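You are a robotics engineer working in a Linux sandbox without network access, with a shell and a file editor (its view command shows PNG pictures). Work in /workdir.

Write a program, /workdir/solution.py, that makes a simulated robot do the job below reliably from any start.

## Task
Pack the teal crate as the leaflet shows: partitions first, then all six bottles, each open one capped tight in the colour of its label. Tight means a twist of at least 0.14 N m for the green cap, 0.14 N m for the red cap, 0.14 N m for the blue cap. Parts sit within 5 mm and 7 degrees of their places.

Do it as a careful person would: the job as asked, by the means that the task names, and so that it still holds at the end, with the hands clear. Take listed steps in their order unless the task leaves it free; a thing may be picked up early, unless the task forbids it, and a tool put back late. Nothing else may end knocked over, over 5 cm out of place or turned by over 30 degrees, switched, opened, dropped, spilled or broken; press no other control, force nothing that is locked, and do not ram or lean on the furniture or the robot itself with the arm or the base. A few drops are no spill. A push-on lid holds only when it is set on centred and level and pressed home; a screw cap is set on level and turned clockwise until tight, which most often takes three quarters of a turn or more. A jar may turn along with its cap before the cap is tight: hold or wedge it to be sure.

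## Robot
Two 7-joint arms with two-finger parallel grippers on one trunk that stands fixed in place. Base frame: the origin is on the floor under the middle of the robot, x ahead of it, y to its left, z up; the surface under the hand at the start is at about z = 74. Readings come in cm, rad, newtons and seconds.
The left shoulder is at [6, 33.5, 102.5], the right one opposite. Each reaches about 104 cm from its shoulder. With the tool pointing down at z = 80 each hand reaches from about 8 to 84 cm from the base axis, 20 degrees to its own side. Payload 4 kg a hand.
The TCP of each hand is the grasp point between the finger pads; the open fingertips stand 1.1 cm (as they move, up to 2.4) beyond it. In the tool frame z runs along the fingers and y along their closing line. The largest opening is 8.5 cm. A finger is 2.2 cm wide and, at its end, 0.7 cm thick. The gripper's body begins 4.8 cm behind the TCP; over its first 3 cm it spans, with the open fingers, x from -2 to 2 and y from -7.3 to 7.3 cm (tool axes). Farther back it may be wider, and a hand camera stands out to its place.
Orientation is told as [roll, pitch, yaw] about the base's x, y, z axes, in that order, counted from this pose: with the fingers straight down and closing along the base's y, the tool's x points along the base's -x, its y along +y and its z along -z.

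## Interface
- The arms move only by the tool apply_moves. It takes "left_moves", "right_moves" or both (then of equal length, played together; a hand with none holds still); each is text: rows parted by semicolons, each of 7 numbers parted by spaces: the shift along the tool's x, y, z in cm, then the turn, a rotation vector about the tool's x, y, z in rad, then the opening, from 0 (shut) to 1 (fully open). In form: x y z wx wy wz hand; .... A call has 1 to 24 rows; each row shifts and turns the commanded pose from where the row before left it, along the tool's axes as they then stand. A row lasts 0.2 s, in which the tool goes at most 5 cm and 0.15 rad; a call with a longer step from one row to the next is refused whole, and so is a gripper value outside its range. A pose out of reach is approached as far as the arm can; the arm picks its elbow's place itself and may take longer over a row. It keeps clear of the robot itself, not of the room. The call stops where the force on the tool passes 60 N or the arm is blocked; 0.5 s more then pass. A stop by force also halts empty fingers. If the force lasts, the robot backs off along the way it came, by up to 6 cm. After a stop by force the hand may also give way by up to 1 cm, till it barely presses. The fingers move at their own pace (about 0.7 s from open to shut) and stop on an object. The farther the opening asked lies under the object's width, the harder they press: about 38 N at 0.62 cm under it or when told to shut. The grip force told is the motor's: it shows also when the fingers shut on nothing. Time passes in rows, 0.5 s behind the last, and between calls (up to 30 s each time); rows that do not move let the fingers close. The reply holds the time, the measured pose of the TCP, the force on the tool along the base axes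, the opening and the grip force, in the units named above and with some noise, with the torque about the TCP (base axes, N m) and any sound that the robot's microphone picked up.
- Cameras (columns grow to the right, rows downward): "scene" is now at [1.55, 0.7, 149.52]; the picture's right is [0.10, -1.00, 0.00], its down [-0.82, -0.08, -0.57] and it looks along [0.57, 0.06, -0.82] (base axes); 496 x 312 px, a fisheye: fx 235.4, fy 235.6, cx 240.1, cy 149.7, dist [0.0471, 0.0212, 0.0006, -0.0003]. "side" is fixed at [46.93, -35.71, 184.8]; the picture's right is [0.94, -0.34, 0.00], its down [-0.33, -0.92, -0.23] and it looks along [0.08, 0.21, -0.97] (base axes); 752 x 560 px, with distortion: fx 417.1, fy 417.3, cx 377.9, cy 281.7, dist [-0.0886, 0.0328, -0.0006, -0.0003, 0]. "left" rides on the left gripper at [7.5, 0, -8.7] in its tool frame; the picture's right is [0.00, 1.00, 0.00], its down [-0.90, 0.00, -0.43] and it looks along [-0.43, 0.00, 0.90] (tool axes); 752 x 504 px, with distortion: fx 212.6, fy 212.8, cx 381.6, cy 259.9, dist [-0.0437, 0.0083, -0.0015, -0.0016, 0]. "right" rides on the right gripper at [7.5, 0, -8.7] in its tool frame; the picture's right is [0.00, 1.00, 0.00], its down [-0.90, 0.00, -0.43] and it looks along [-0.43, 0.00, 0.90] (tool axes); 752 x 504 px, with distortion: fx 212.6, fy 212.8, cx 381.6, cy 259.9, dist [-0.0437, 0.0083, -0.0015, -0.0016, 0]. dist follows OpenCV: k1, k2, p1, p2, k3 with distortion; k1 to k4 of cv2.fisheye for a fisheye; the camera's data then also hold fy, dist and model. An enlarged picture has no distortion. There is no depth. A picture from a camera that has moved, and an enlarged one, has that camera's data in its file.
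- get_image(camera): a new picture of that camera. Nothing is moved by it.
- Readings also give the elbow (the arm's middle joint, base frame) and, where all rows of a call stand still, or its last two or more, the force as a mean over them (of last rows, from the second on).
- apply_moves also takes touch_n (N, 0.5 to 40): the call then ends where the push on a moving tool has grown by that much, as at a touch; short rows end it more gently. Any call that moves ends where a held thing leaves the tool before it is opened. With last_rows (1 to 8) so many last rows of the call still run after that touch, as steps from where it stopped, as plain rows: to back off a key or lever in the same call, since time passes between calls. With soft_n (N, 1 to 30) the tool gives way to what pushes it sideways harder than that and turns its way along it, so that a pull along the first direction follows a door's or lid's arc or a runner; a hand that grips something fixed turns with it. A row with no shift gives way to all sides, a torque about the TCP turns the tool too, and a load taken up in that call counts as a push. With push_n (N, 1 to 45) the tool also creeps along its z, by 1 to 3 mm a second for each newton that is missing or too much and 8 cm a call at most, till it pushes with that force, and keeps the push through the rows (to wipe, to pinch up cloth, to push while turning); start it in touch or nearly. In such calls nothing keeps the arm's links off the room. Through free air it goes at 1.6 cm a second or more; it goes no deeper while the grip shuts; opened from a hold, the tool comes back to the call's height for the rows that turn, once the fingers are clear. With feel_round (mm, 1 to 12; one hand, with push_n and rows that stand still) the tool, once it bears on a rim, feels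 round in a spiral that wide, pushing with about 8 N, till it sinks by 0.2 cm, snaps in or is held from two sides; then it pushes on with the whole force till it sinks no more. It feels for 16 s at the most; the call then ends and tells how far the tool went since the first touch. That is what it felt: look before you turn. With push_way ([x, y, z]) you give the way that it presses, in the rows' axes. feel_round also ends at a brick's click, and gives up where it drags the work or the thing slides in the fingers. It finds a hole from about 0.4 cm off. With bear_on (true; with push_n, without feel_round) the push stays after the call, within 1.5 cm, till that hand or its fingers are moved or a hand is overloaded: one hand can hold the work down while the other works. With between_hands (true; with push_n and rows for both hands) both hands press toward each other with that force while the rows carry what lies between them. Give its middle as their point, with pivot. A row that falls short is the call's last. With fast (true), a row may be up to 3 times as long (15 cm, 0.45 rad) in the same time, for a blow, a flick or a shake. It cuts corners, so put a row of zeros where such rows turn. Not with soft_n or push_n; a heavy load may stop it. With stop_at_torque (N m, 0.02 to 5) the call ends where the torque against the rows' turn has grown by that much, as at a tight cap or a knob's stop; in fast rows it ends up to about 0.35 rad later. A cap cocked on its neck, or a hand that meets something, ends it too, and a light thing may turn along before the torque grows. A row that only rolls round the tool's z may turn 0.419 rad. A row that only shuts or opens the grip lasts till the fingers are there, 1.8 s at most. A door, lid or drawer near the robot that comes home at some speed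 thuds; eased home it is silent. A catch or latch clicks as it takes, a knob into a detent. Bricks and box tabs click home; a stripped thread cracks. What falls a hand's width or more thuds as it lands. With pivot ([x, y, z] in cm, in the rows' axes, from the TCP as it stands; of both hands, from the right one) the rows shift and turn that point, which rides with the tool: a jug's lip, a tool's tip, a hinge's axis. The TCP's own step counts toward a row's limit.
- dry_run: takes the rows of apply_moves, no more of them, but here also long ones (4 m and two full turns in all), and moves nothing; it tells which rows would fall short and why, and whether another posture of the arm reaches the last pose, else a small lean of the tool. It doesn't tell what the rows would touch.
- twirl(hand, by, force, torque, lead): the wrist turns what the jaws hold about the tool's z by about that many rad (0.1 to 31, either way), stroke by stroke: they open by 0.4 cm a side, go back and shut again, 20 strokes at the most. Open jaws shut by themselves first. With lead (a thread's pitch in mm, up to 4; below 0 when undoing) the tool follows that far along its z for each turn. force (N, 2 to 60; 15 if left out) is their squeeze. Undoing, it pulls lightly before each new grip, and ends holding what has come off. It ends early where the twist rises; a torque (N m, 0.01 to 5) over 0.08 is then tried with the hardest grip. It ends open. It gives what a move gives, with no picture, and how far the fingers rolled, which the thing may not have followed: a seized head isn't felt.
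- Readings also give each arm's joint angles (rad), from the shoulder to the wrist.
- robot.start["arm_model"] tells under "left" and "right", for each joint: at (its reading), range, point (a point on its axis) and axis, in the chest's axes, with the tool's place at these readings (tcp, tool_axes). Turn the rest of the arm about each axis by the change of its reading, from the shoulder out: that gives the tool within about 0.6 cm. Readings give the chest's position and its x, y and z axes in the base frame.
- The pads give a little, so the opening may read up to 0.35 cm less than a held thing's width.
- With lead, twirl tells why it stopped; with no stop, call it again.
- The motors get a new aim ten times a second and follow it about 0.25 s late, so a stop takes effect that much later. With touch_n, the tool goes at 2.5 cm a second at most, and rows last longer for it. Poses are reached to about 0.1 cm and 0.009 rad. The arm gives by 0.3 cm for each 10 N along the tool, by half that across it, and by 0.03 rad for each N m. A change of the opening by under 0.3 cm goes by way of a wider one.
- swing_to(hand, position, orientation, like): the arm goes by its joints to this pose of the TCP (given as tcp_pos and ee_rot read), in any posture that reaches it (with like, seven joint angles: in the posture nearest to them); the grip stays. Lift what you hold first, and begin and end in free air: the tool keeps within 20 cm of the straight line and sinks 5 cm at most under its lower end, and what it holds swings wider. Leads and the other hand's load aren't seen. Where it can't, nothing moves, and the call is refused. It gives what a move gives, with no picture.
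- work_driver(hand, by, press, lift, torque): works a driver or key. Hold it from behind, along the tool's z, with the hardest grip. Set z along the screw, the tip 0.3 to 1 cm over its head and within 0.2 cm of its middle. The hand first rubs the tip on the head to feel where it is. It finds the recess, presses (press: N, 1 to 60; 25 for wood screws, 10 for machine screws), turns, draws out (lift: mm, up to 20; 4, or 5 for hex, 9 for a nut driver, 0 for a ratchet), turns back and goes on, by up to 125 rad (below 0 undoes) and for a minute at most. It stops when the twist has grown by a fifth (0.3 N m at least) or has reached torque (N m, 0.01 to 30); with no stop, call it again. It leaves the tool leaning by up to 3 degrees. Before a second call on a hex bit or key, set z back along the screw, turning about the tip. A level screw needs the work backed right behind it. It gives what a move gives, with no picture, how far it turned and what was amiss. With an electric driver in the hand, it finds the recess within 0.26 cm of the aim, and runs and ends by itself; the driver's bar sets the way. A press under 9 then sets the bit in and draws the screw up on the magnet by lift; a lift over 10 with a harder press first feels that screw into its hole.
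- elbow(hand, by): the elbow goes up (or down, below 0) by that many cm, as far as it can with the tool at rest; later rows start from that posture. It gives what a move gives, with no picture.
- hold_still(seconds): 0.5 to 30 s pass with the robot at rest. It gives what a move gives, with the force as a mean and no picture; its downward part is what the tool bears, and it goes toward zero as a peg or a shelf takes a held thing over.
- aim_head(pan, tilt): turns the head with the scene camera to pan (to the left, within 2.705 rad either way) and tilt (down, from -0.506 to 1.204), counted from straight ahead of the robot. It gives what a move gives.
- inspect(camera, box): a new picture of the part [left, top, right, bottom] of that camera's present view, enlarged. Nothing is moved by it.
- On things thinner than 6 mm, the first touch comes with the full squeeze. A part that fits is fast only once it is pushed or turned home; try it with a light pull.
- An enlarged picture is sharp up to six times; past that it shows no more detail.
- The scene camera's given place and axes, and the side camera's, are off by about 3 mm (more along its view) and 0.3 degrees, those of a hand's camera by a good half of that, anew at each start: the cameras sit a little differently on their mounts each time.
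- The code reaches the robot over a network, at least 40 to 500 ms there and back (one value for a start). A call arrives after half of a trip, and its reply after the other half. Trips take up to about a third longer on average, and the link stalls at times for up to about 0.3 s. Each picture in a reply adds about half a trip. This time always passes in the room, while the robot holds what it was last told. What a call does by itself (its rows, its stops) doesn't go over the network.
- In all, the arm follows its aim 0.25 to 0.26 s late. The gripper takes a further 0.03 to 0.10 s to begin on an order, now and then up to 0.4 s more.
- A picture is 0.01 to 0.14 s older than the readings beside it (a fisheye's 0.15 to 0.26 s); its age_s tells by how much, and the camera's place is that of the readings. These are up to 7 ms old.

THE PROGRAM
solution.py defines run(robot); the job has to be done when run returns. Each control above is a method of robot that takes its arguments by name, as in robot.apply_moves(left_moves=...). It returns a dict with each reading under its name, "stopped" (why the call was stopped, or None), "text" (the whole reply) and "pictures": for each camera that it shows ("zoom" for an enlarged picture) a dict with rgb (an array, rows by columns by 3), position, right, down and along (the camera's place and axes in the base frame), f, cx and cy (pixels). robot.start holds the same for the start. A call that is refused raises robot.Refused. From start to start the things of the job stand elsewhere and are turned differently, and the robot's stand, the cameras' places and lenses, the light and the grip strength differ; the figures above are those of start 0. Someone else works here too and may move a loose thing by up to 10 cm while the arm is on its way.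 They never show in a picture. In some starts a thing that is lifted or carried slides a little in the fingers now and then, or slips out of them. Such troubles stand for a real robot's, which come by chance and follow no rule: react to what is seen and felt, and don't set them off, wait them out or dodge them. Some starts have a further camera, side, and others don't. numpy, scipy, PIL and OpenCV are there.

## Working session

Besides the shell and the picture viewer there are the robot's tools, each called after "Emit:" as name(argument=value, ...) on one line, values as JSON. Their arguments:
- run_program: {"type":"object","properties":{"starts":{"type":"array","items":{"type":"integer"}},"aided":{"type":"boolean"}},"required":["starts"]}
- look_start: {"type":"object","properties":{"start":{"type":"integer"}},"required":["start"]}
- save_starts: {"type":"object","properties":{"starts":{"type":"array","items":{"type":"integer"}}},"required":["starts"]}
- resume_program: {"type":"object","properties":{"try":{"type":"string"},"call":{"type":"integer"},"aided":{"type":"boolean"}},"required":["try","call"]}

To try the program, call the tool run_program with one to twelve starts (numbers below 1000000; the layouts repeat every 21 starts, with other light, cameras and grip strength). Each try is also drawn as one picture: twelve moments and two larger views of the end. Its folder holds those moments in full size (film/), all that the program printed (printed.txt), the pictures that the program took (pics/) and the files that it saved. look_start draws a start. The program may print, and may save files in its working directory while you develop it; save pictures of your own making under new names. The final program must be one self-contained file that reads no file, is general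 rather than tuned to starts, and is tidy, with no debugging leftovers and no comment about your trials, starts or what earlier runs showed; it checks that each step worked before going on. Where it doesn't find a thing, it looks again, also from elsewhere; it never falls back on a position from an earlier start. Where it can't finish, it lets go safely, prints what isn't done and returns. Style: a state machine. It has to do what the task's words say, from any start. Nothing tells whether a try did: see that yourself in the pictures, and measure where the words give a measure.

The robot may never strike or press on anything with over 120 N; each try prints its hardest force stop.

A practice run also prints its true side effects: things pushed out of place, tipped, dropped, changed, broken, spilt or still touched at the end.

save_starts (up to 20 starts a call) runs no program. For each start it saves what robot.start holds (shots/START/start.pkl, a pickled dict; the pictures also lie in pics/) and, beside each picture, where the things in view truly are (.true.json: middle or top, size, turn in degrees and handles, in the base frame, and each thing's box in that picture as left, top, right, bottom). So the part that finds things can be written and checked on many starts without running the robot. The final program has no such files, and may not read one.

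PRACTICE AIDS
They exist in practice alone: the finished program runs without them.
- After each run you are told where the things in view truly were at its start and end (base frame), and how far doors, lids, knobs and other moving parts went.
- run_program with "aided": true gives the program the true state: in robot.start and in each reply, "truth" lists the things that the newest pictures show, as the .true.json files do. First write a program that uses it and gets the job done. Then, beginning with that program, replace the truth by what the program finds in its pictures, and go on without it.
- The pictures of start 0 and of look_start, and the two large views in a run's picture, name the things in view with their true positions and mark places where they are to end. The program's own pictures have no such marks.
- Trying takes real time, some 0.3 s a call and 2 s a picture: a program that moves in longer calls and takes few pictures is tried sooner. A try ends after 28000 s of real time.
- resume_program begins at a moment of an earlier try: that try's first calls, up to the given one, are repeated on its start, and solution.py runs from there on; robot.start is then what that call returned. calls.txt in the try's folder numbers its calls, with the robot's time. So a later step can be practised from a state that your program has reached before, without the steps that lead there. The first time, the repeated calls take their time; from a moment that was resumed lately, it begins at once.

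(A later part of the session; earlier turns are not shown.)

```bash
cd /workdir; ls; ls src dev runs | head -120; wc -l src/*; cat build.sh
```

```text
build.sh
dev
pics
runs
shots
solution.py
src
src_aided_v1
src_v2
src_v3
src_v4
src_v5
start0
tmp
truth.py
dev:
aided_eyes.py
b_close.py
b_close2.py
b_fallen.py
b_rescue.py
b_survey.py
base0.py
collect.py
colstat.py
d1.py
dims.py
dims2.py
drop.py
drop_data.py
drop_modes.py
fake.py
inh.py
kin_test.py
logs.py
mk_close.py
mk_fallen.py
mk_survey.py
mont.py
moves.py
rect.py
resc.sh
s1.py
s2.py
s3.py
show.sh
sub.py
t2.py
t3.py
t_kin.py
t_plan.py
twists.py
two.sh
v1.py
v10.py
v2.py
v3.py
v4.py
v5.py
v6.py
v7.py
v8.py
v9.py
vis.py
w.py
watch.py
x_swing.py

runs:
002_start0
003_start3
004_start0
005_start0
006_start0
007_start7
008_start7
009_start7
010_start7
011_start7
012_start7
013_start7
014_start0
015_start0
015_start1
015_start2
017_start21
017_start22
017_start23
017_start24
017_start25
017_start26
017_start27
017_start28
017_start29
017_start30
017_start31
018_start0
018_start1
018_start3
018_start4
019_start63
019_start64
019_start65
019_start66
019_start67
019_start68
019_start69
019_start70
019_start71
019_start72
019_start73
020_start84
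020_start85
020_start86
020_start87
020_start88
020_start89
020_start90
020_start91
021_start105
021_start106
021_start107
021_start108
021_start109
021_start110
021_start111
021_start112
021_start113
021_start114
021_start115
022_start111
023_start126
023_start127
023_start128
023_start129
   364 src/1_model.py
   243 src/2_arm.py
   301 src/3_sight.py
   228 src/3b_eyes.py
   301 src/4_plan.py
   150 src/4b_rescue.py
   569 src/5_job.py
  2156 total
#!/bin/sh
# ./build.sh [dev files...]
cd /workdir && cat src/1_model.py src/2_arm.py src/3_sight.py src/3b_eyes.py src/4_plan.py src/4b_rescue.py src/5_job.py "$@" > solution.py && python -c "import ast;ast.parse(open('solution.py').read())" && wc -l solution.py
```

```bash
cd /workdir; cat src/1_model.py src/2_arm.py
```

```text
"""Packs the teal sauce crate as its leaflet shows: partitions, capped bottles, open bottles, caps.

Lengths are in cm, angles in rad. A pose is (x, y, z, roll, pitch, yaw) in the base frame; a frame is its
4 x 4 matrix. A thing's frame lies in the middle of its foot. A hand's frame lies in its TCP, with x pointing
away from its camera, y along the closing line and z up towards the wrist.
"""
import contextlib
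import itertools
from dataclasses import dataclass, replace

import cv2
import numpy as np
from scipy import ndimage
from scipy.sparse.csgraph import dijkstra
from scipy.spatial import KDTree
from scipy.spatial.transform import Rotation

TABLE = 74.0
CLEAR = TABLE + 16.2            # whatever is above this passes over every bottle, also those in the crate
ALOFT = TABLE + 24.0            # a hand that swings at this height stays above every bottle
OVERHEAD = TABLE + 37.0         # and at this height so does whatever it holds
CRATE_FLOOR, CRATE_RIM = 0.5, 6.8
PITCH = 5.4                     # from one cell of the crate to the next
PLATE_HEIGHT, PLATE_THICKNESS = 6.0, 0.3
GROOVE_FLOOR, GROOVES = 0.6, (-3.8, 0.0, 3.8)
CAP_RADIUS, CAP_HEIGHT = 1.6, 1.6
CAP_LOOSE, CAP_HOME = 13.0, 12.7        # height of a cap's foot on its bottle, set on and screwed down
FULL_OPENING = 8.5
TURN = 2 * np.pi

# Name, colour of the contents, colour of label and cap, cell (column, row), whether it comes capped.
BOTTLES = (
    ("ketchup", "dark red", "white", (-1, 1), True),
    ("fish sauce", "brown", "yellow", (0, 1), True),
    ("chilli sauce", "orange", "black", (1, 1), True),
    ("vinegar", "cream", "green", (-1, -1), False),
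    ("soy sauce", "black", "red", (0, -1), False),
    ("cooking oil", "gold", "blue", (1, -1), False),
)


# ---------------------------------------------------------------------------------------------- geometry

def frame(pose):
    pose = np.asarray(pose, float)
    flat = pose.reshape(-1, 6)
    result = np.tile(np.eye(4), (len(flat), 1, 1))
    result[:, :3, :3] = Rotation.from_euler("xyz", flat[:, 3:]).as_matrix()
    result[:, :3, 3] = flat[:, :3]
    return result.reshape(pose.shape[:-1] + (4, 4))


def at(x=0.0, y=0.0, z=0.0, roll=0.0, pitch=0.0, yaw=0.0):
    """Frames from pose parts, which may be arrays."""
    return frame(np.stack(np.broadcast_arrays(x, y, z, roll, pitch, yaw), -1))


def pose_of(frames):
    angles = Rotation.from_matrix(frames[..., :3, :3].reshape(-1, 3, 3)).as_euler("xyz")
    return np.concatenate([frames[..., :3, 3], angles.reshape(frames.shape[:-2] + (3,))], -1)


def carried(frames, points):
    """Points given in the frames' axes, in the axes that the frames are given in."""
    return points @ np.swapaxes(frames[..., :3, :3], -1, -2) + frames[..., None, :3, 3]


def lifted(poses, rise):
    result = np.array(poses, float)
    result[..., 2] += rise
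    return result


def nudged(frames, changes, pivots=None):
    """The frames after changes that are given in the pivots' axes, or else in level axes at the frames."""
    if pivots is None:
        pivots = at(*np.moveaxis(frames[..., :3, 3], -1, 0), yaw=np.arctan2(-frames[..., 0, 1], frames[..., 1, 1]))
    return pivots @ frame(changes) @ np.linalg.inv(pivots) @ frames


def levelled(place):
    """The frame tipped about its origin until the axis that is nearest to upright is so."""
    axis = place[:3, abs(place[2, :3]).argmax()]
    result = place.copy()
    result[:3, :3] = Rotation.align_vectors([(0, 0, np.sign(axis[2]))], [axis])[0].as_matrix() @ place[:3, :3]
    return result


def wrapped(angle):
    return (angle + np.pi) % TURN - np.pi


def norm(vectors):
    return np.linalg.norm(vectors, axis=-1)


def distance(before, after):
    """How far a thing has moved, with a turn counted at 8 cm from its middle."""
    return norm(after[..., :3, 3] - before[..., :3, 3]) + 8 * norm(after[..., :3, 0] - before[..., :3, 0])


def ring(radius, z, count=12):
    angles = np.arange(count) * TURN / count
    return np.stack([radius * np.cos(angles), radius * np.sin(angles), np.full(count, z)], 1)


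def grid(*axes):
    return np.array(list(itertools.product(*axes)), float)


def outline(half_x, half_y, z, spacing=0.7):
    xs, ys = (np.linspace(-half, half, int(2 * half / spacing) + 2) for half in (half_x, half_y))
    return np.vstack([grid(xs, (-half_y, half_y), [z]), grid((-half_x, half_x), ys, [z])])


def fingertips(opening):
    """How far the fingertips stand beyond the TCP; the fingers swing on an arc."""
    return np.sqrt(5.75 ** 2 - (opening / 2 - 0.57) ** 2) - 3.3


def hand_boxes(opening):
    """The half of a hand with y > 0 as boxes, each with its span in x, y and z."""
    pad, tip = opening / 2, -fingertips(opening)
    return np.array([
        [(-1.1, 1.1), (pad, pad + 0.75), (tip, tip + 0.6)],
        [(-1.1, 1.1), (pad, pad + 1.3), (tip + 0.6, tip + 3.75)],
        [(-2.0, 2.0), (pad, min(pad + 3.5, 7.3)), (tip + 3.7, 4.8)],
        [(-2.2, 2.2), (0.0, 6.3 + pad / 4), (4.8, 7.8)],
        [(-4.4, 5.7), (0.0, 4.6), (7.8, 35.0)],
        [(-9.7, -3.7), (0.0, 2.2), (8.3, 11.7)],
        [(-7.5, 0.0), (0.0, 4.6), (15.0, 18.5)],
    ])


def hand_skin(opening, spacing=1.0):
    """Points along the edges of a hand's boxes."""
    points = []
    for box in hand_boxes(opening):
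        for axis, (low, high) in enumerate(box):
            spans = list(box)
            spans[axis] = np.linspace(low, high, int((high - low) / spacing) + 2)
            points.append(grid(*spans))
    points = np.vstack(points)
    return np.vstack([points, points * (1, -1, 1)])


def clearance(poses, opening, obstacles):
    """The gap between a hand at each of the poses and the nearest obstacle point or the table."""
    frames, boxes = frame(poses), hand_boxes(opening)
    corners = hand_skin(opening, spacing=100)
    gaps = carried(frames, corners)[..., 2].min(-1) - TABLE + 0.5
    for index, inverse in enumerate(np.linalg.inv(frames)):
        local = carried(inverse, obstacles)
        local = local[(norm(local[:, :2]) < 12) & (local[:, 2] > -4.5)]
        if len(local):
            local[:, 1] = abs(local[:, 1])
            outside = abs(local[:, None] - boxes.mean(2)) - np.ptp(boxes, axis=2) / 2
            gap = norm(np.maximum(outside, 0)) + np.minimum(outside.max(2), 0)
            gaps[index] = min(gaps[index], gap.min())
    return gaps


# ------------------------------------------------------------------------------------------------ things

BOARD = at(y=6.7, z=13.25, roll=1.103)      # the middle of the leaflet, which leans back from its front edge


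@dataclass
class Piece:
    """A convex piece of a thing, of one colour."""
    colour: str
    corners: np.ndarray
    spots: np.ndarray           # points that show its colour
    facing: np.ndarray = None   # the way each spot faces, if another piece may hide it


def block(colour, half_x, half_y, low, high, spacing=3.0):
    spots = [outline(half_x - 0.1, half_y - 0.1, z, spacing) for z in (low, high)]
    return Piece(colour, grid((-half_x, half_x), (-half_y, half_y), (low, high)), np.vstack(spots))


def turned(colour, *profile):
    """A round piece from the radii and heights of its profile."""
    radii, heights = np.transpose(profile)
    slope = (radii[0] - radii[-1]) / np.ptp(heights)
    spots = [ring(np.interp(z, heights, radii) - 0.04, z, 11) for z in heights[0] + np.ptp(heights) * np.array([0.2, 0.7])]
    return Piece(colour, np.vstack([ring(*point, 48) for point in profile]), np.vstack(spots),
                 np.tile(ring(1, slope, 11), (2, 1)))


def cap_piece(colour, foot):
    corners = [ring(radius, foot + z, 48) for radius, z in ((1.58, 0.05), (1.58, 1.43), (1.48, 1.58))]
    return Piece(colour, np.vstack(corners), np.vstack([ring(1.3, foot + z, 7) for z in (0.2, 1.5)]))


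@dataclass(eq=False)
class Thing:
    name: str
    kind: str                   # leaflet, crate, holder, plate, bottle or cap
    colour: str                 # of a bottle: that of its label
    contents: str = ""
    length: float = 0.0
    capped: bool = False
    seat: np.ndarray = None     # its place in the crate's frame
    bottle: "Thing" = None      # the bottle that a cap belongs on
    frame: np.ndarray = None    # where it was last seen
    base: "Thing" = None        # the crate or holder that it stands in
    tight: bool = False
    failures: int = 0

    @property
    def position(self):
        return self.frame[:3, 3]

    @property
    def packed(self):
        return self.base is not None and self.base.kind == "crate"

    @property
    def round(self):
        return self.kind in ("bottle", "cap")

    @property
    def fallen(self):
        """Whether it is a part that neither stands on the table nor is in the holder or in its place."""
        stands = self.round and self.frame[2, 2] > 0.999 and abs(self.position[2] - TABLE) < 0.1
        return self.seat is not None and self.base is None and not stands

    @property
    def middle(self):
        return self.frame @ at(z=self.height / 2)

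    @property
    def height(self):
        return {"plate": PLATE_HEIGHT, "cap": CAP_HEIGHT, "bottle": CAP_HOME + CAP_HEIGHT}[self.kind]

    @property
    def width(self):
        """What the gripper reads when it holds the thing."""
        if self.kind == "plate":
            return PLATE_THICKNESS
        return 2.5 if self.kind == "bottle" and not self.capped else 3.15

    @property
    def ends(self):
        """The two ends of its foot, in its own frame."""
        return grid((-self.length / 2, self.length / 2), [0], [0])

    def is_over(self, crate):
        """Whether its middle lies in or above the crate."""
        return (abs(np.linalg.solve(crate.frame, self.middle)[:2, 3]) < (1.5 * PITCH, PITCH)).all()

    def lose(self):
        self.frame, self.base, self.tight = None, None, False

    def rest(self):
        """Takes it to touch the table, and to stand or as a partition to lie level on it, if it very nearly does."""
        axis, rise = (2, self.height / 2) if self.round else (1, PLATE_THICKNESS / 2)
        if abs(self.frame[2, axis]) > 0.997 and abs(self.middle[2, 3] - TABLE - rise) < 0.3:
            middle = at(*self.middle[:3, 3]) if self.frame[2, 2] > 0.9 else levelled(self.middle)
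            middle[2, 3] = TABLE + rise
            self.frame = middle @ at(z=-self.height / 2)
        elif self.skin()[:, 2].min() < TABLE + 0.4:
            self.frame = at(z=TABLE - self.skin()[:, 2].min()) @ self.frame

    def pieces(self):
        """What a camera sees of the thing."""
        if self.kind == "leaflet":
            return [Piece("paper", carried(BOARD, outline(21.0, 14.85, 0, 100)), carried(BOARD, outline(20.4, 14.3, 0, 3)))]
        if self.kind == "crate":
            return [block("teal", 8.18, 5.44, 0.0, 6.7), block("teal", 9.46, 3.56, 6.18, 6.58),
                    block("teal", 8.16, 5.68, 6.13, 6.66), block("teal", 8.16, 5.68, 0.25, 0.8)]
        if self.kind == "holder":
            return [Piece("wood", grid((-8.47, 8.47), (-5.47, 5.47), (0.0, 1.98)),
                          grid(np.linspace(-8.1, 8.1, 10), (-5.1, -2.7, -1.1, 1.1, 2.7, 5.1), [2.0]))]
        if self.kind == "plate" and self.base:
            return [block("tan", self.length / 2 - 0.02, PLATE_THICKNESS / 2, 5.84, 5.84, spacing=0.4)]
        if self.kind == "plate":
            half = self.length / 2 - 0.02
            return [Piece("card", grid((-half, half), (-0.15, 0.15), (0.05, 5.9)),
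                          grid(np.linspace(0.4 - half, half - 0.4, 10), [0], (0.45, 2.1, 3.9, 5.5)))]
        if self.kind == "cap":
            return [cap_piece(self.colour, 0.0)]
        return [turned(self.contents, (2.15, 0.5), (2.25, 4.15)), turned(self.colour, (2.32, 4.15), (2.32, 7.92)),
                turned(self.contents, (2.28, 7.92), (2.02, 9.0), (1.58, 10.35))
                ] + [cap_piece(self.colour, CAP_HOME)] * self.capped

    def solids(self):
        """The corners of convex solids that make up what the thing hides."""
        if self.kind == "crate":
            ends = grid((-8.1, -2.7, 2.7, 8.1), (-5.5, 0, 5.5), [0])[[0, 1, 2, 5, 8, 11, 10, 9, 6, 3, 0]]
            solids = [np.vstack([wall, lifted(wall, CRATE_RIM)]) for wall in zip(ends, ends[1:])]
            solids += [grid((8.1 * side, 9.5 * side), (-3.6, 3.6), [6.5]) for side in (1, -1)]
        elif self.kind == "plate":
            solids = [grid((-self.length / 2, self.length / 2), (-0.15, 0.15), (0, PLATE_HEIGHT))]
        else:
            solids = [piece.corners for piece in self.pieces()]
        return [carried(self.frame, corners) for corners in solids]

    def surroundings(self, margin):
        """The corners of a box round the thing."""
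        corners = np.vstack([piece.corners for piece in self.pieces()])
        low, high = corners.min(0) - margin, corners.max(0) + margin
        heights = (-margin, high[2]) if self.fallen else (0, high[2] - margin)
        return carried(self.frame, grid((low[0], high[0]), (low[1], high[1]), heights))

    def halo(self):
        """Points just outside its first piece."""
        if self.kind == "plate":
            return carried(at(z=PLATE_HEIGHT / 2, roll=np.pi / 2), outline(self.length / 2 + 0.7, 3.7, 0, 2.0))
        return ring(2.2, 0.8) if self.kind == "cap" else ring(3.0, 2.0)

    def plain_patch(self):
        """Points that look all alike if the thing is the right way up: a cap's top, or where a partition has no slot."""
        if self.kind == "cap":
            return np.vstack([ring(radius, CAP_HEIGHT, 16) for radius in np.arange(0.6, 1.45, 0.08)])
        slots, heights = ((-PITCH / 2, PITCH / 2), (0.6, 2.4)) if self.length > 2 * PITCH else ([0], (3.6, 5.4))
        return np.vstack([grid(x + np.arange(-0.7, 0.7, 0.07), [0], np.linspace(*heights, 7)) for x in slots])

    def skin(self):
        """Points on the thing that a hand has to stay clear of."""
        if self.kind == "leaflet":
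            points = [carried(BOARD, grid(np.linspace(-22, 22, 25), np.linspace(-15, 15.5, 18), [0.7]))]
        elif self.kind == "crate":
            points = [outline(8.25, 5.7, z) for z in (CRATE_RIM, 3.8, 1.0)] + [
                outline(7.95, 5.25, CRATE_RIM), grid((-9.5, 9.5), np.linspace(-3.6, 3.6, 9), [6.2]),
                grid((-3.2, -2.2, 2.2, 3.2), (-4.65, 4.65), [6.1]), grid((-7.35, 7.35), (-0.5, 0.5), [6.1])]
        elif self.kind == "holder":
            points = [grid(np.linspace(-8.5, 8.5, 18), np.linspace(-5.5, 5.5, 12), [2.0])]
        elif self.kind == "plate":
            heights = (PLATE_HEIGHT, 4.5) if self.base else np.linspace(0, PLATE_HEIGHT, 7)
            points = [outline(self.length / 2, PLATE_THICKNESS / 2, z, 0.5) for z in heights]
        elif self.kind == "cap":
            points = [ring(radius, z) for radius, z in ((0.7, 1.6), (1.6, 1.6), (1.6, 0.8), (1.6, 0.0))]
        else:
            neck = ((0.7, 14.3), (1.6, 14.3), (1.6, 12.7)) if self.capped else ((1.3, 14.0), (1.5, 12.4))
            body = ((1.4, 11.0), (1.8, 10.0), (2.1, 9.0), (2.3, 7.8), (2.3, 5.2), (2.3, 2.6), (2.2, 0.2))
            points = [ring(radius, z) for radius, z in neck + body]
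        return carried(self.frame, np.vstack(points))


def skins(things, *but):
    """The points that a hand has to stay clear of, from all things whose place is known but the given ones."""
    return np.vstack([np.zeros((1, 3))] + [thing.skin() for thing in things
                                           if thing.frame is not None and thing not in but])


def parts_list():
    """The partitions, bottles and caps, in the leaflet's order."""
    plates = [Thing("long partition", "plate", "tan", length=15.6, seat=at(z=CRATE_FLOOR))] + [
        Thing(f"{which} short partition", "plate", "tan", length=10.2,
              seat=at(x=side * PITCH / 2, z=CRATE_FLOOR, yaw=np.pi / 2))
        for which, side in (("first", -1), ("second", 1))]
    bottles = [Thing(f"{name} bottle", "bottle", label, contents, capped=capped,
                     seat=at(column * PITCH, row * PITCH / 2, CRATE_FLOOR))
               for name, contents, label, (column, row), capped in BOTTLES]
    caps = [Thing(f"{bottle.colour} cap", "cap", bottle.colour, bottle=bottle, seat=bottle.seat @ at(z=CAP_HOME))
            for bottle in bottles if not bottle.capped]
    return plates + bottles + caps


class Trouble(Exception):
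    """A step did not work out."""


# -------------------------------------------------------------------------------------------------- arms

class Arm:
    """One arm: its readings, its moves, and a model of its joints to rehearse moves with."""

    TO_TOOL = np.array([-1.0, 1.0, -1.0])       # from the hand's axes to those of the rows
    UPRIGHT = np.array([0.0, 0.5, 0.0, 1.3, 0.0, np.pi - 1.8, 0.0])
    WRIST = 30.95                               # from the TCP to the wrist

    def __init__(self, robot, name, readings):
        self.robot, self.name, self.readings = robot, name, readings
        self.side = 1 if name == "left" else -1
        model = readings["arm_model"][name]
        chest = np.eye(4)
        chest[:3, :3], chest[:3, 3] = np.transpose(readings["chest axes"]), readings["chest position"]
        self.zero, self.limits = np.array(model["at"]), np.array(model["range"])
        self.points = carried(chest, np.array(model["point"]))
        self.axes = np.array(model["axis"]) @ chest[:3, :3].T
        self.axes /= norm(self.axes)[:, None]
        self.end = np.eye(4)
        self.end[:3, :3], self.end[:3, 3] = np.transpose(model["tool_axes"]) * self.TO_TOOL, model["tcp"]
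        self.end = chest @ self.end
        self.shoulder = self.points[1]
        self.aim = self.unwound(self.reading("tcp_pos", "ee_rot"), self.joints)
        self.opening = FULL_OPENING
        self.load = self.hold = None            # the thing in the hand, and the hand's frame in that thing's frame
        self.grasp = None                       # how it was taken, and the way to put it down
        self.rest = self.unwound([40.0, 44.0 * self.side, TABLE + 36, 0.0, -0.4, -1.0 * self.side])
        self.rest_joints = self.posture(self.rest)

    # Readings

    def reading(self, *names):
        return np.hstack([self.readings[f"{self.name}_{name}"] for name in names])

    @property
    def joints(self):
        return self.reading("joint angles")

    @property
    def width(self):
        return self.reading("grip_width")[0]

    @property
    def pose(self):
        return self.near_aim(self.reading("tcp_pos", "ee_rot"))

    @property
    def holding(self):
        """Whether the fingers stand as far apart as the load is wide."""
        return bool(self.load) and abs(self.width - self.grasp.width) < (0.17 if self.grasp.width < 1 else 0.35)

    def near_aim(self, poses):
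        """The same poses with their yaw within half a turn of the present aim."""
        return np.concatenate([poses[..., :5], self.aim[5] + wrapped(poses[..., 5:] - self.aim[5])], -1)

    def unwound(self, poses, joints=None):
        """The same poses with the yaw that keeps the last joint within its range, or that goes with its angle."""
        poses = np.array(poses, float)
        out = poses[..., :3] - self.shoulder
        middle = np.arctan2(out[..., 1], out[..., 0]) + np.pi - (0 if joints is None else self.side * joints[6])
        poses[..., 5] = middle + wrapped(poses[..., 5] - middle)
        return poses

    # Model

    def chain(self, joints):
        """For each set of joint angles: the hand's frame, and a point on each joint's axis and its direction."""
        total = np.tile(np.eye(4), (len(joints), 1, 1))
        points, axes = np.empty((2, len(joints), 7, 3))
        for index, (point, axis) in enumerate(zip(self.points, self.axes)):
            points[:, index], axes[:, index] = total[:, :3, :3] @ point + total[:, :3, 3], total[:, :3, :3] @ axis
            step = np.tile(np.eye(4), (len(joints), 1, 1))
            step[:, :3, :3] = Rotation.from_rotvec(np.outer(joints[:, index] - self.zero[index], axis)).as_matrix()
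            step[:, :3, 3] = point - step[:, :3, :3] @ point
            total = total @ step
        return total @ self.end, points, axes

    def links(self, joints):
        """Points along the arm from its shoulder to its gripper, for each set of joint angles."""
        points = self.chain(joints.reshape(-1, 7))[1][:, (1, 3, 5, 6)]
        points = [points[:, :-1] + share * np.diff(points, axis=1) for share in np.linspace(0, 1, 6)]
        return np.concatenate(points, 1).reshape(joints.shape[:-1] + (-1, 3))

    def follow(self, joints, goals):
        """One step of least joint motion towards the goal frames, and how far off they were."""
        hand, points, axes = self.chain(joints)
        jacobian = np.concatenate([np.cross(axes, hand[:, None, :3, 3] - points) / 100, axes], 2)
        turn = Rotation.from_matrix(goals[:, :3, :3] @ np.swapaxes(hand[:, :3, :3], 1, 2)).as_rotvec()
        error = np.hstack([(goals[:, :3, 3] - hand[:, :3, 3]) / 100, turn])
        weights = np.linalg.solve(np.swapaxes(jacobian, 1, 2) @ jacobian + 3e-5 * np.eye(6), error[..., None])
        return joints + np.clip((jacobian @ weights)[..., 0], -0.5, 0.5), 100 * norm(error)

    def rehearse(self, routes, joints=None):
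        """Plays routes of poses through, from the given joint angles or else from an elbow-up posture.

        Returns the joint angles at each pose and each route's strain, infinite where the arm cannot follow.
        """
        count = len(routes)
        from_upright = joints is None
        joints = np.tile(self.UPRIGHT if from_upright else joints, (count, 1))
        last = self.unwound(pose_of(self.chain(joints[:1])[0]), joints[0])
        postures, room = [], np.full((count, 7), np.inf)
        for goal in np.swapaxes(routes, 0, 1):
            way = goal - last
            steps = int(max(norm(way[:, :3]).max() / 7, abs(way[:, 3:]).max() / 0.35)) + 1
            for share in np.append(np.arange(1, steps + 1) / steps, [1, 1]):
                goals = frame(last + share * way)
                joints, miss = self.follow(self.follow(joints, goals)[0], goals)
                if postures or (not from_upright and share > 0.3) or share == 1:
                    room = np.minimum(room, np.minimum(joints - self.limits[:, 0], self.limits[:, 1] - joints))
            room[miss > 0.1] = 0
            postures.append(joints)
            last = goal
        strain = 12 * (np.maximum(0.5 - room, 0) ** 2).sum(1)
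        return np.stack(postures, 1), np.where(room.min(1) > 0.13, strain, np.inf)

    def posture(self, pose):
        """Joint angles for the pose, with the elbow up."""
        postures, strain = self.rehearse(pose[None, None])
        if np.isinf(strain[0]):
            raise Trouble(f"the {self.name} hand does not reach {pose[:3].round()}")
        return postures[0, 0]

    def aloft(self, poses, rise=0.0):
        """The poses at a height from which the arm may swing, and higher by at least the given rise."""
        return self.eased(lifted(poses, np.maximum(ALOFT - poses[..., 2], rise)))

    def overhead(self, pose):
        """The pose at a height from which the arm may swing with a load."""
        return self.eased(lifted(pose, max(OVERHEAD - pose[2], 0)))

    def eased(self, poses, reach=70.5):
        """The poses, tipped outwards about the TCP as far as it takes to bring the wrist within reach."""
        frames = frame(poses)
        out = frames[..., :3, 3] - self.shoulder
        axis = np.cross(out, (0, 0, 1))
        axis /= norm(axis)[..., None]
        for _ in range(40):
            too_far = norm(out + self.WRIST * frames[..., :3, 2]) > reach
            if not too_far.any():
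                break
            tip = Rotation.from_rotvec((0.02 * too_far[..., None] * axis).reshape(-1, 3)).as_matrix()
            frames[..., :3, :3] = tip.reshape(frames.shape[:-2] + (3, 3)) @ frames[..., :3, :3]
        result = pose_of(frames)
        result[..., 5] = poses[..., 5] + wrapped(result[..., 5] - poses[..., 5])
        return result

    # Moves

    def call(self, control, **arguments):
        reply = getattr(self.robot, control)(**arguments)
        self.readings.update(reply)
        if self.load:
            self.load.frame = frame(self.pose) @ np.linalg.inv(self.hold)
        return reply

    def move(self, *poses, pace=2.5, spin=0.13, opening=None, **options):
        """Goes through the poses by so many cm and rad a row (pace may be one for each). Tells why it stopped."""
        path = [self.aim]
        for pose, step in zip(poses, np.broadcast_to(pace, len(poses))):
            way = pose - path[-1]
            count = int(max(norm(way[:3]) / step, norm(way[3:]) / spin)) + 1
            path += list(path[-1] + np.outer(np.arange(1, count + 1) / count, way))
        if opening is not None:
            self.opening = opening
        frames = frame(path)
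        steps = np.linalg.inv(frames[:-1]) @ frames[1:]
        rows = np.column_stack([steps[:, :3, 3] * self.TO_TOOL,
                                Rotation.from_matrix(steps[:, :3, :3]).as_rotvec() * self.TO_TOOL,
                                np.full(len(steps), self.opening / FULL_OPENING)])
        for first in range(0, len(rows), 24):
            text = ";".join(" ".join(f"{value:.5f}" for value in row) for row in rows[first:first + 24])
            stopped = self.call("apply_moves", **{f"{self.name}_moves": text}, **options)["stopped"]
            self.aim = path[min(first + 24, len(rows))]
            if stopped:
                self.resync(path[first:first + 25])
                return stopped
        if "push_n" in options or norm((self.pose - self.aim)[:3]) > 0.6:
            self.aim = self.pose
        return None

    def resync(self, path):
        """Takes the measured pose, which lies somewhere on the path, as the aim."""
        self.aim = min(path, key=lambda pose: abs(wrapped(pose[5] - self.pose[5])))
        self.aim = self.pose

    def go(self, *poses, **options):
        """A move through free air that has to arrive."""
        stopped = self.move(*poses, **options)
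        if stopped or norm((self.pose - poses[-1])[:3]) > 1.0:
            raise Trouble(f"the {self.name} hand did not get through: {stopped or 'out of reach'}")

    def settle(self, pose, tolerance=0.05):
        """Goes to the pose and takes out what error is left."""
        self.go(pose, pace=1.0)
        for _ in range(3):
            self.wait()
            error = pose - self.pose
            if norm(error[:3]) + 5 * norm(error[3:]) < 2 * tolerance:
                break
            self.move(self.aim + 0.8 * error)
            self.aim = np.array(pose)

    def take(self, thing, grasp):
        """Shuts the fingers on the thing."""
        self.grip(0)
        self.load, self.grasp, self.hold = thing, grasp, grasp.hold
        if not self.holding:
            raise Trouble(f"the fingers of the {self.name} hand shut to {self.width} cm")

    def grip(self, opening):
        return self.move(self.aim, opening=opening)

    def wait(self, seconds=0.5):
        self.call("hold_still", seconds=seconds)

    def halfway(self, joints):
        """The posture halfway to the given one, raised so that the hand does not sag."""
        postures = np.linspace(self.joints, joints, 3)
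        hands, points, axes = self.chain(postures)
        sag = max(hands[::2, 2, 3].mean() - hands[1, 2, 3], 0)
        rises = np.cross(axes[1], hands[1, :3, 3] - points[1])[:, 2]
        return np.clip(postures[1] + sag * rises / (rises @ rises), *(self.limits + (0.1, -0.1)).T)

    def swing(self, pose, joints):
        """Goes by the joints to the pose, into the posture next to the given one; in stages if that is refused."""
        for _ in range(6):
            joints = self.follow(joints[None], frame(pose)[None])[0][0]
        try:
            self.call("swing_to", hand=self.name, position=pose[:3].tolist(),
                      orientation=wrapped(pose[3:]).tolist(), like=joints.tolist())
        except self.robot.Refused as refusal:
            if abs(joints - self.joints).max() < 0.5:
                raise Trouble(f"the {self.name} arm cannot swing there: {refusal}")
            stage = self.halfway(joints)
            self.swing(pose_of(self.chain(stage[None])[0][0]), stage)
            self.swing(pose, joints)
        self.aim = self.unwound(pose, self.joints)
        if norm((self.pose - self.aim)[:3]) > 1.0:
            self.aim = self.unwound(self.pose, self.joints)
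            raise Trouble(f"the {self.name} arm did not end its swing")
```

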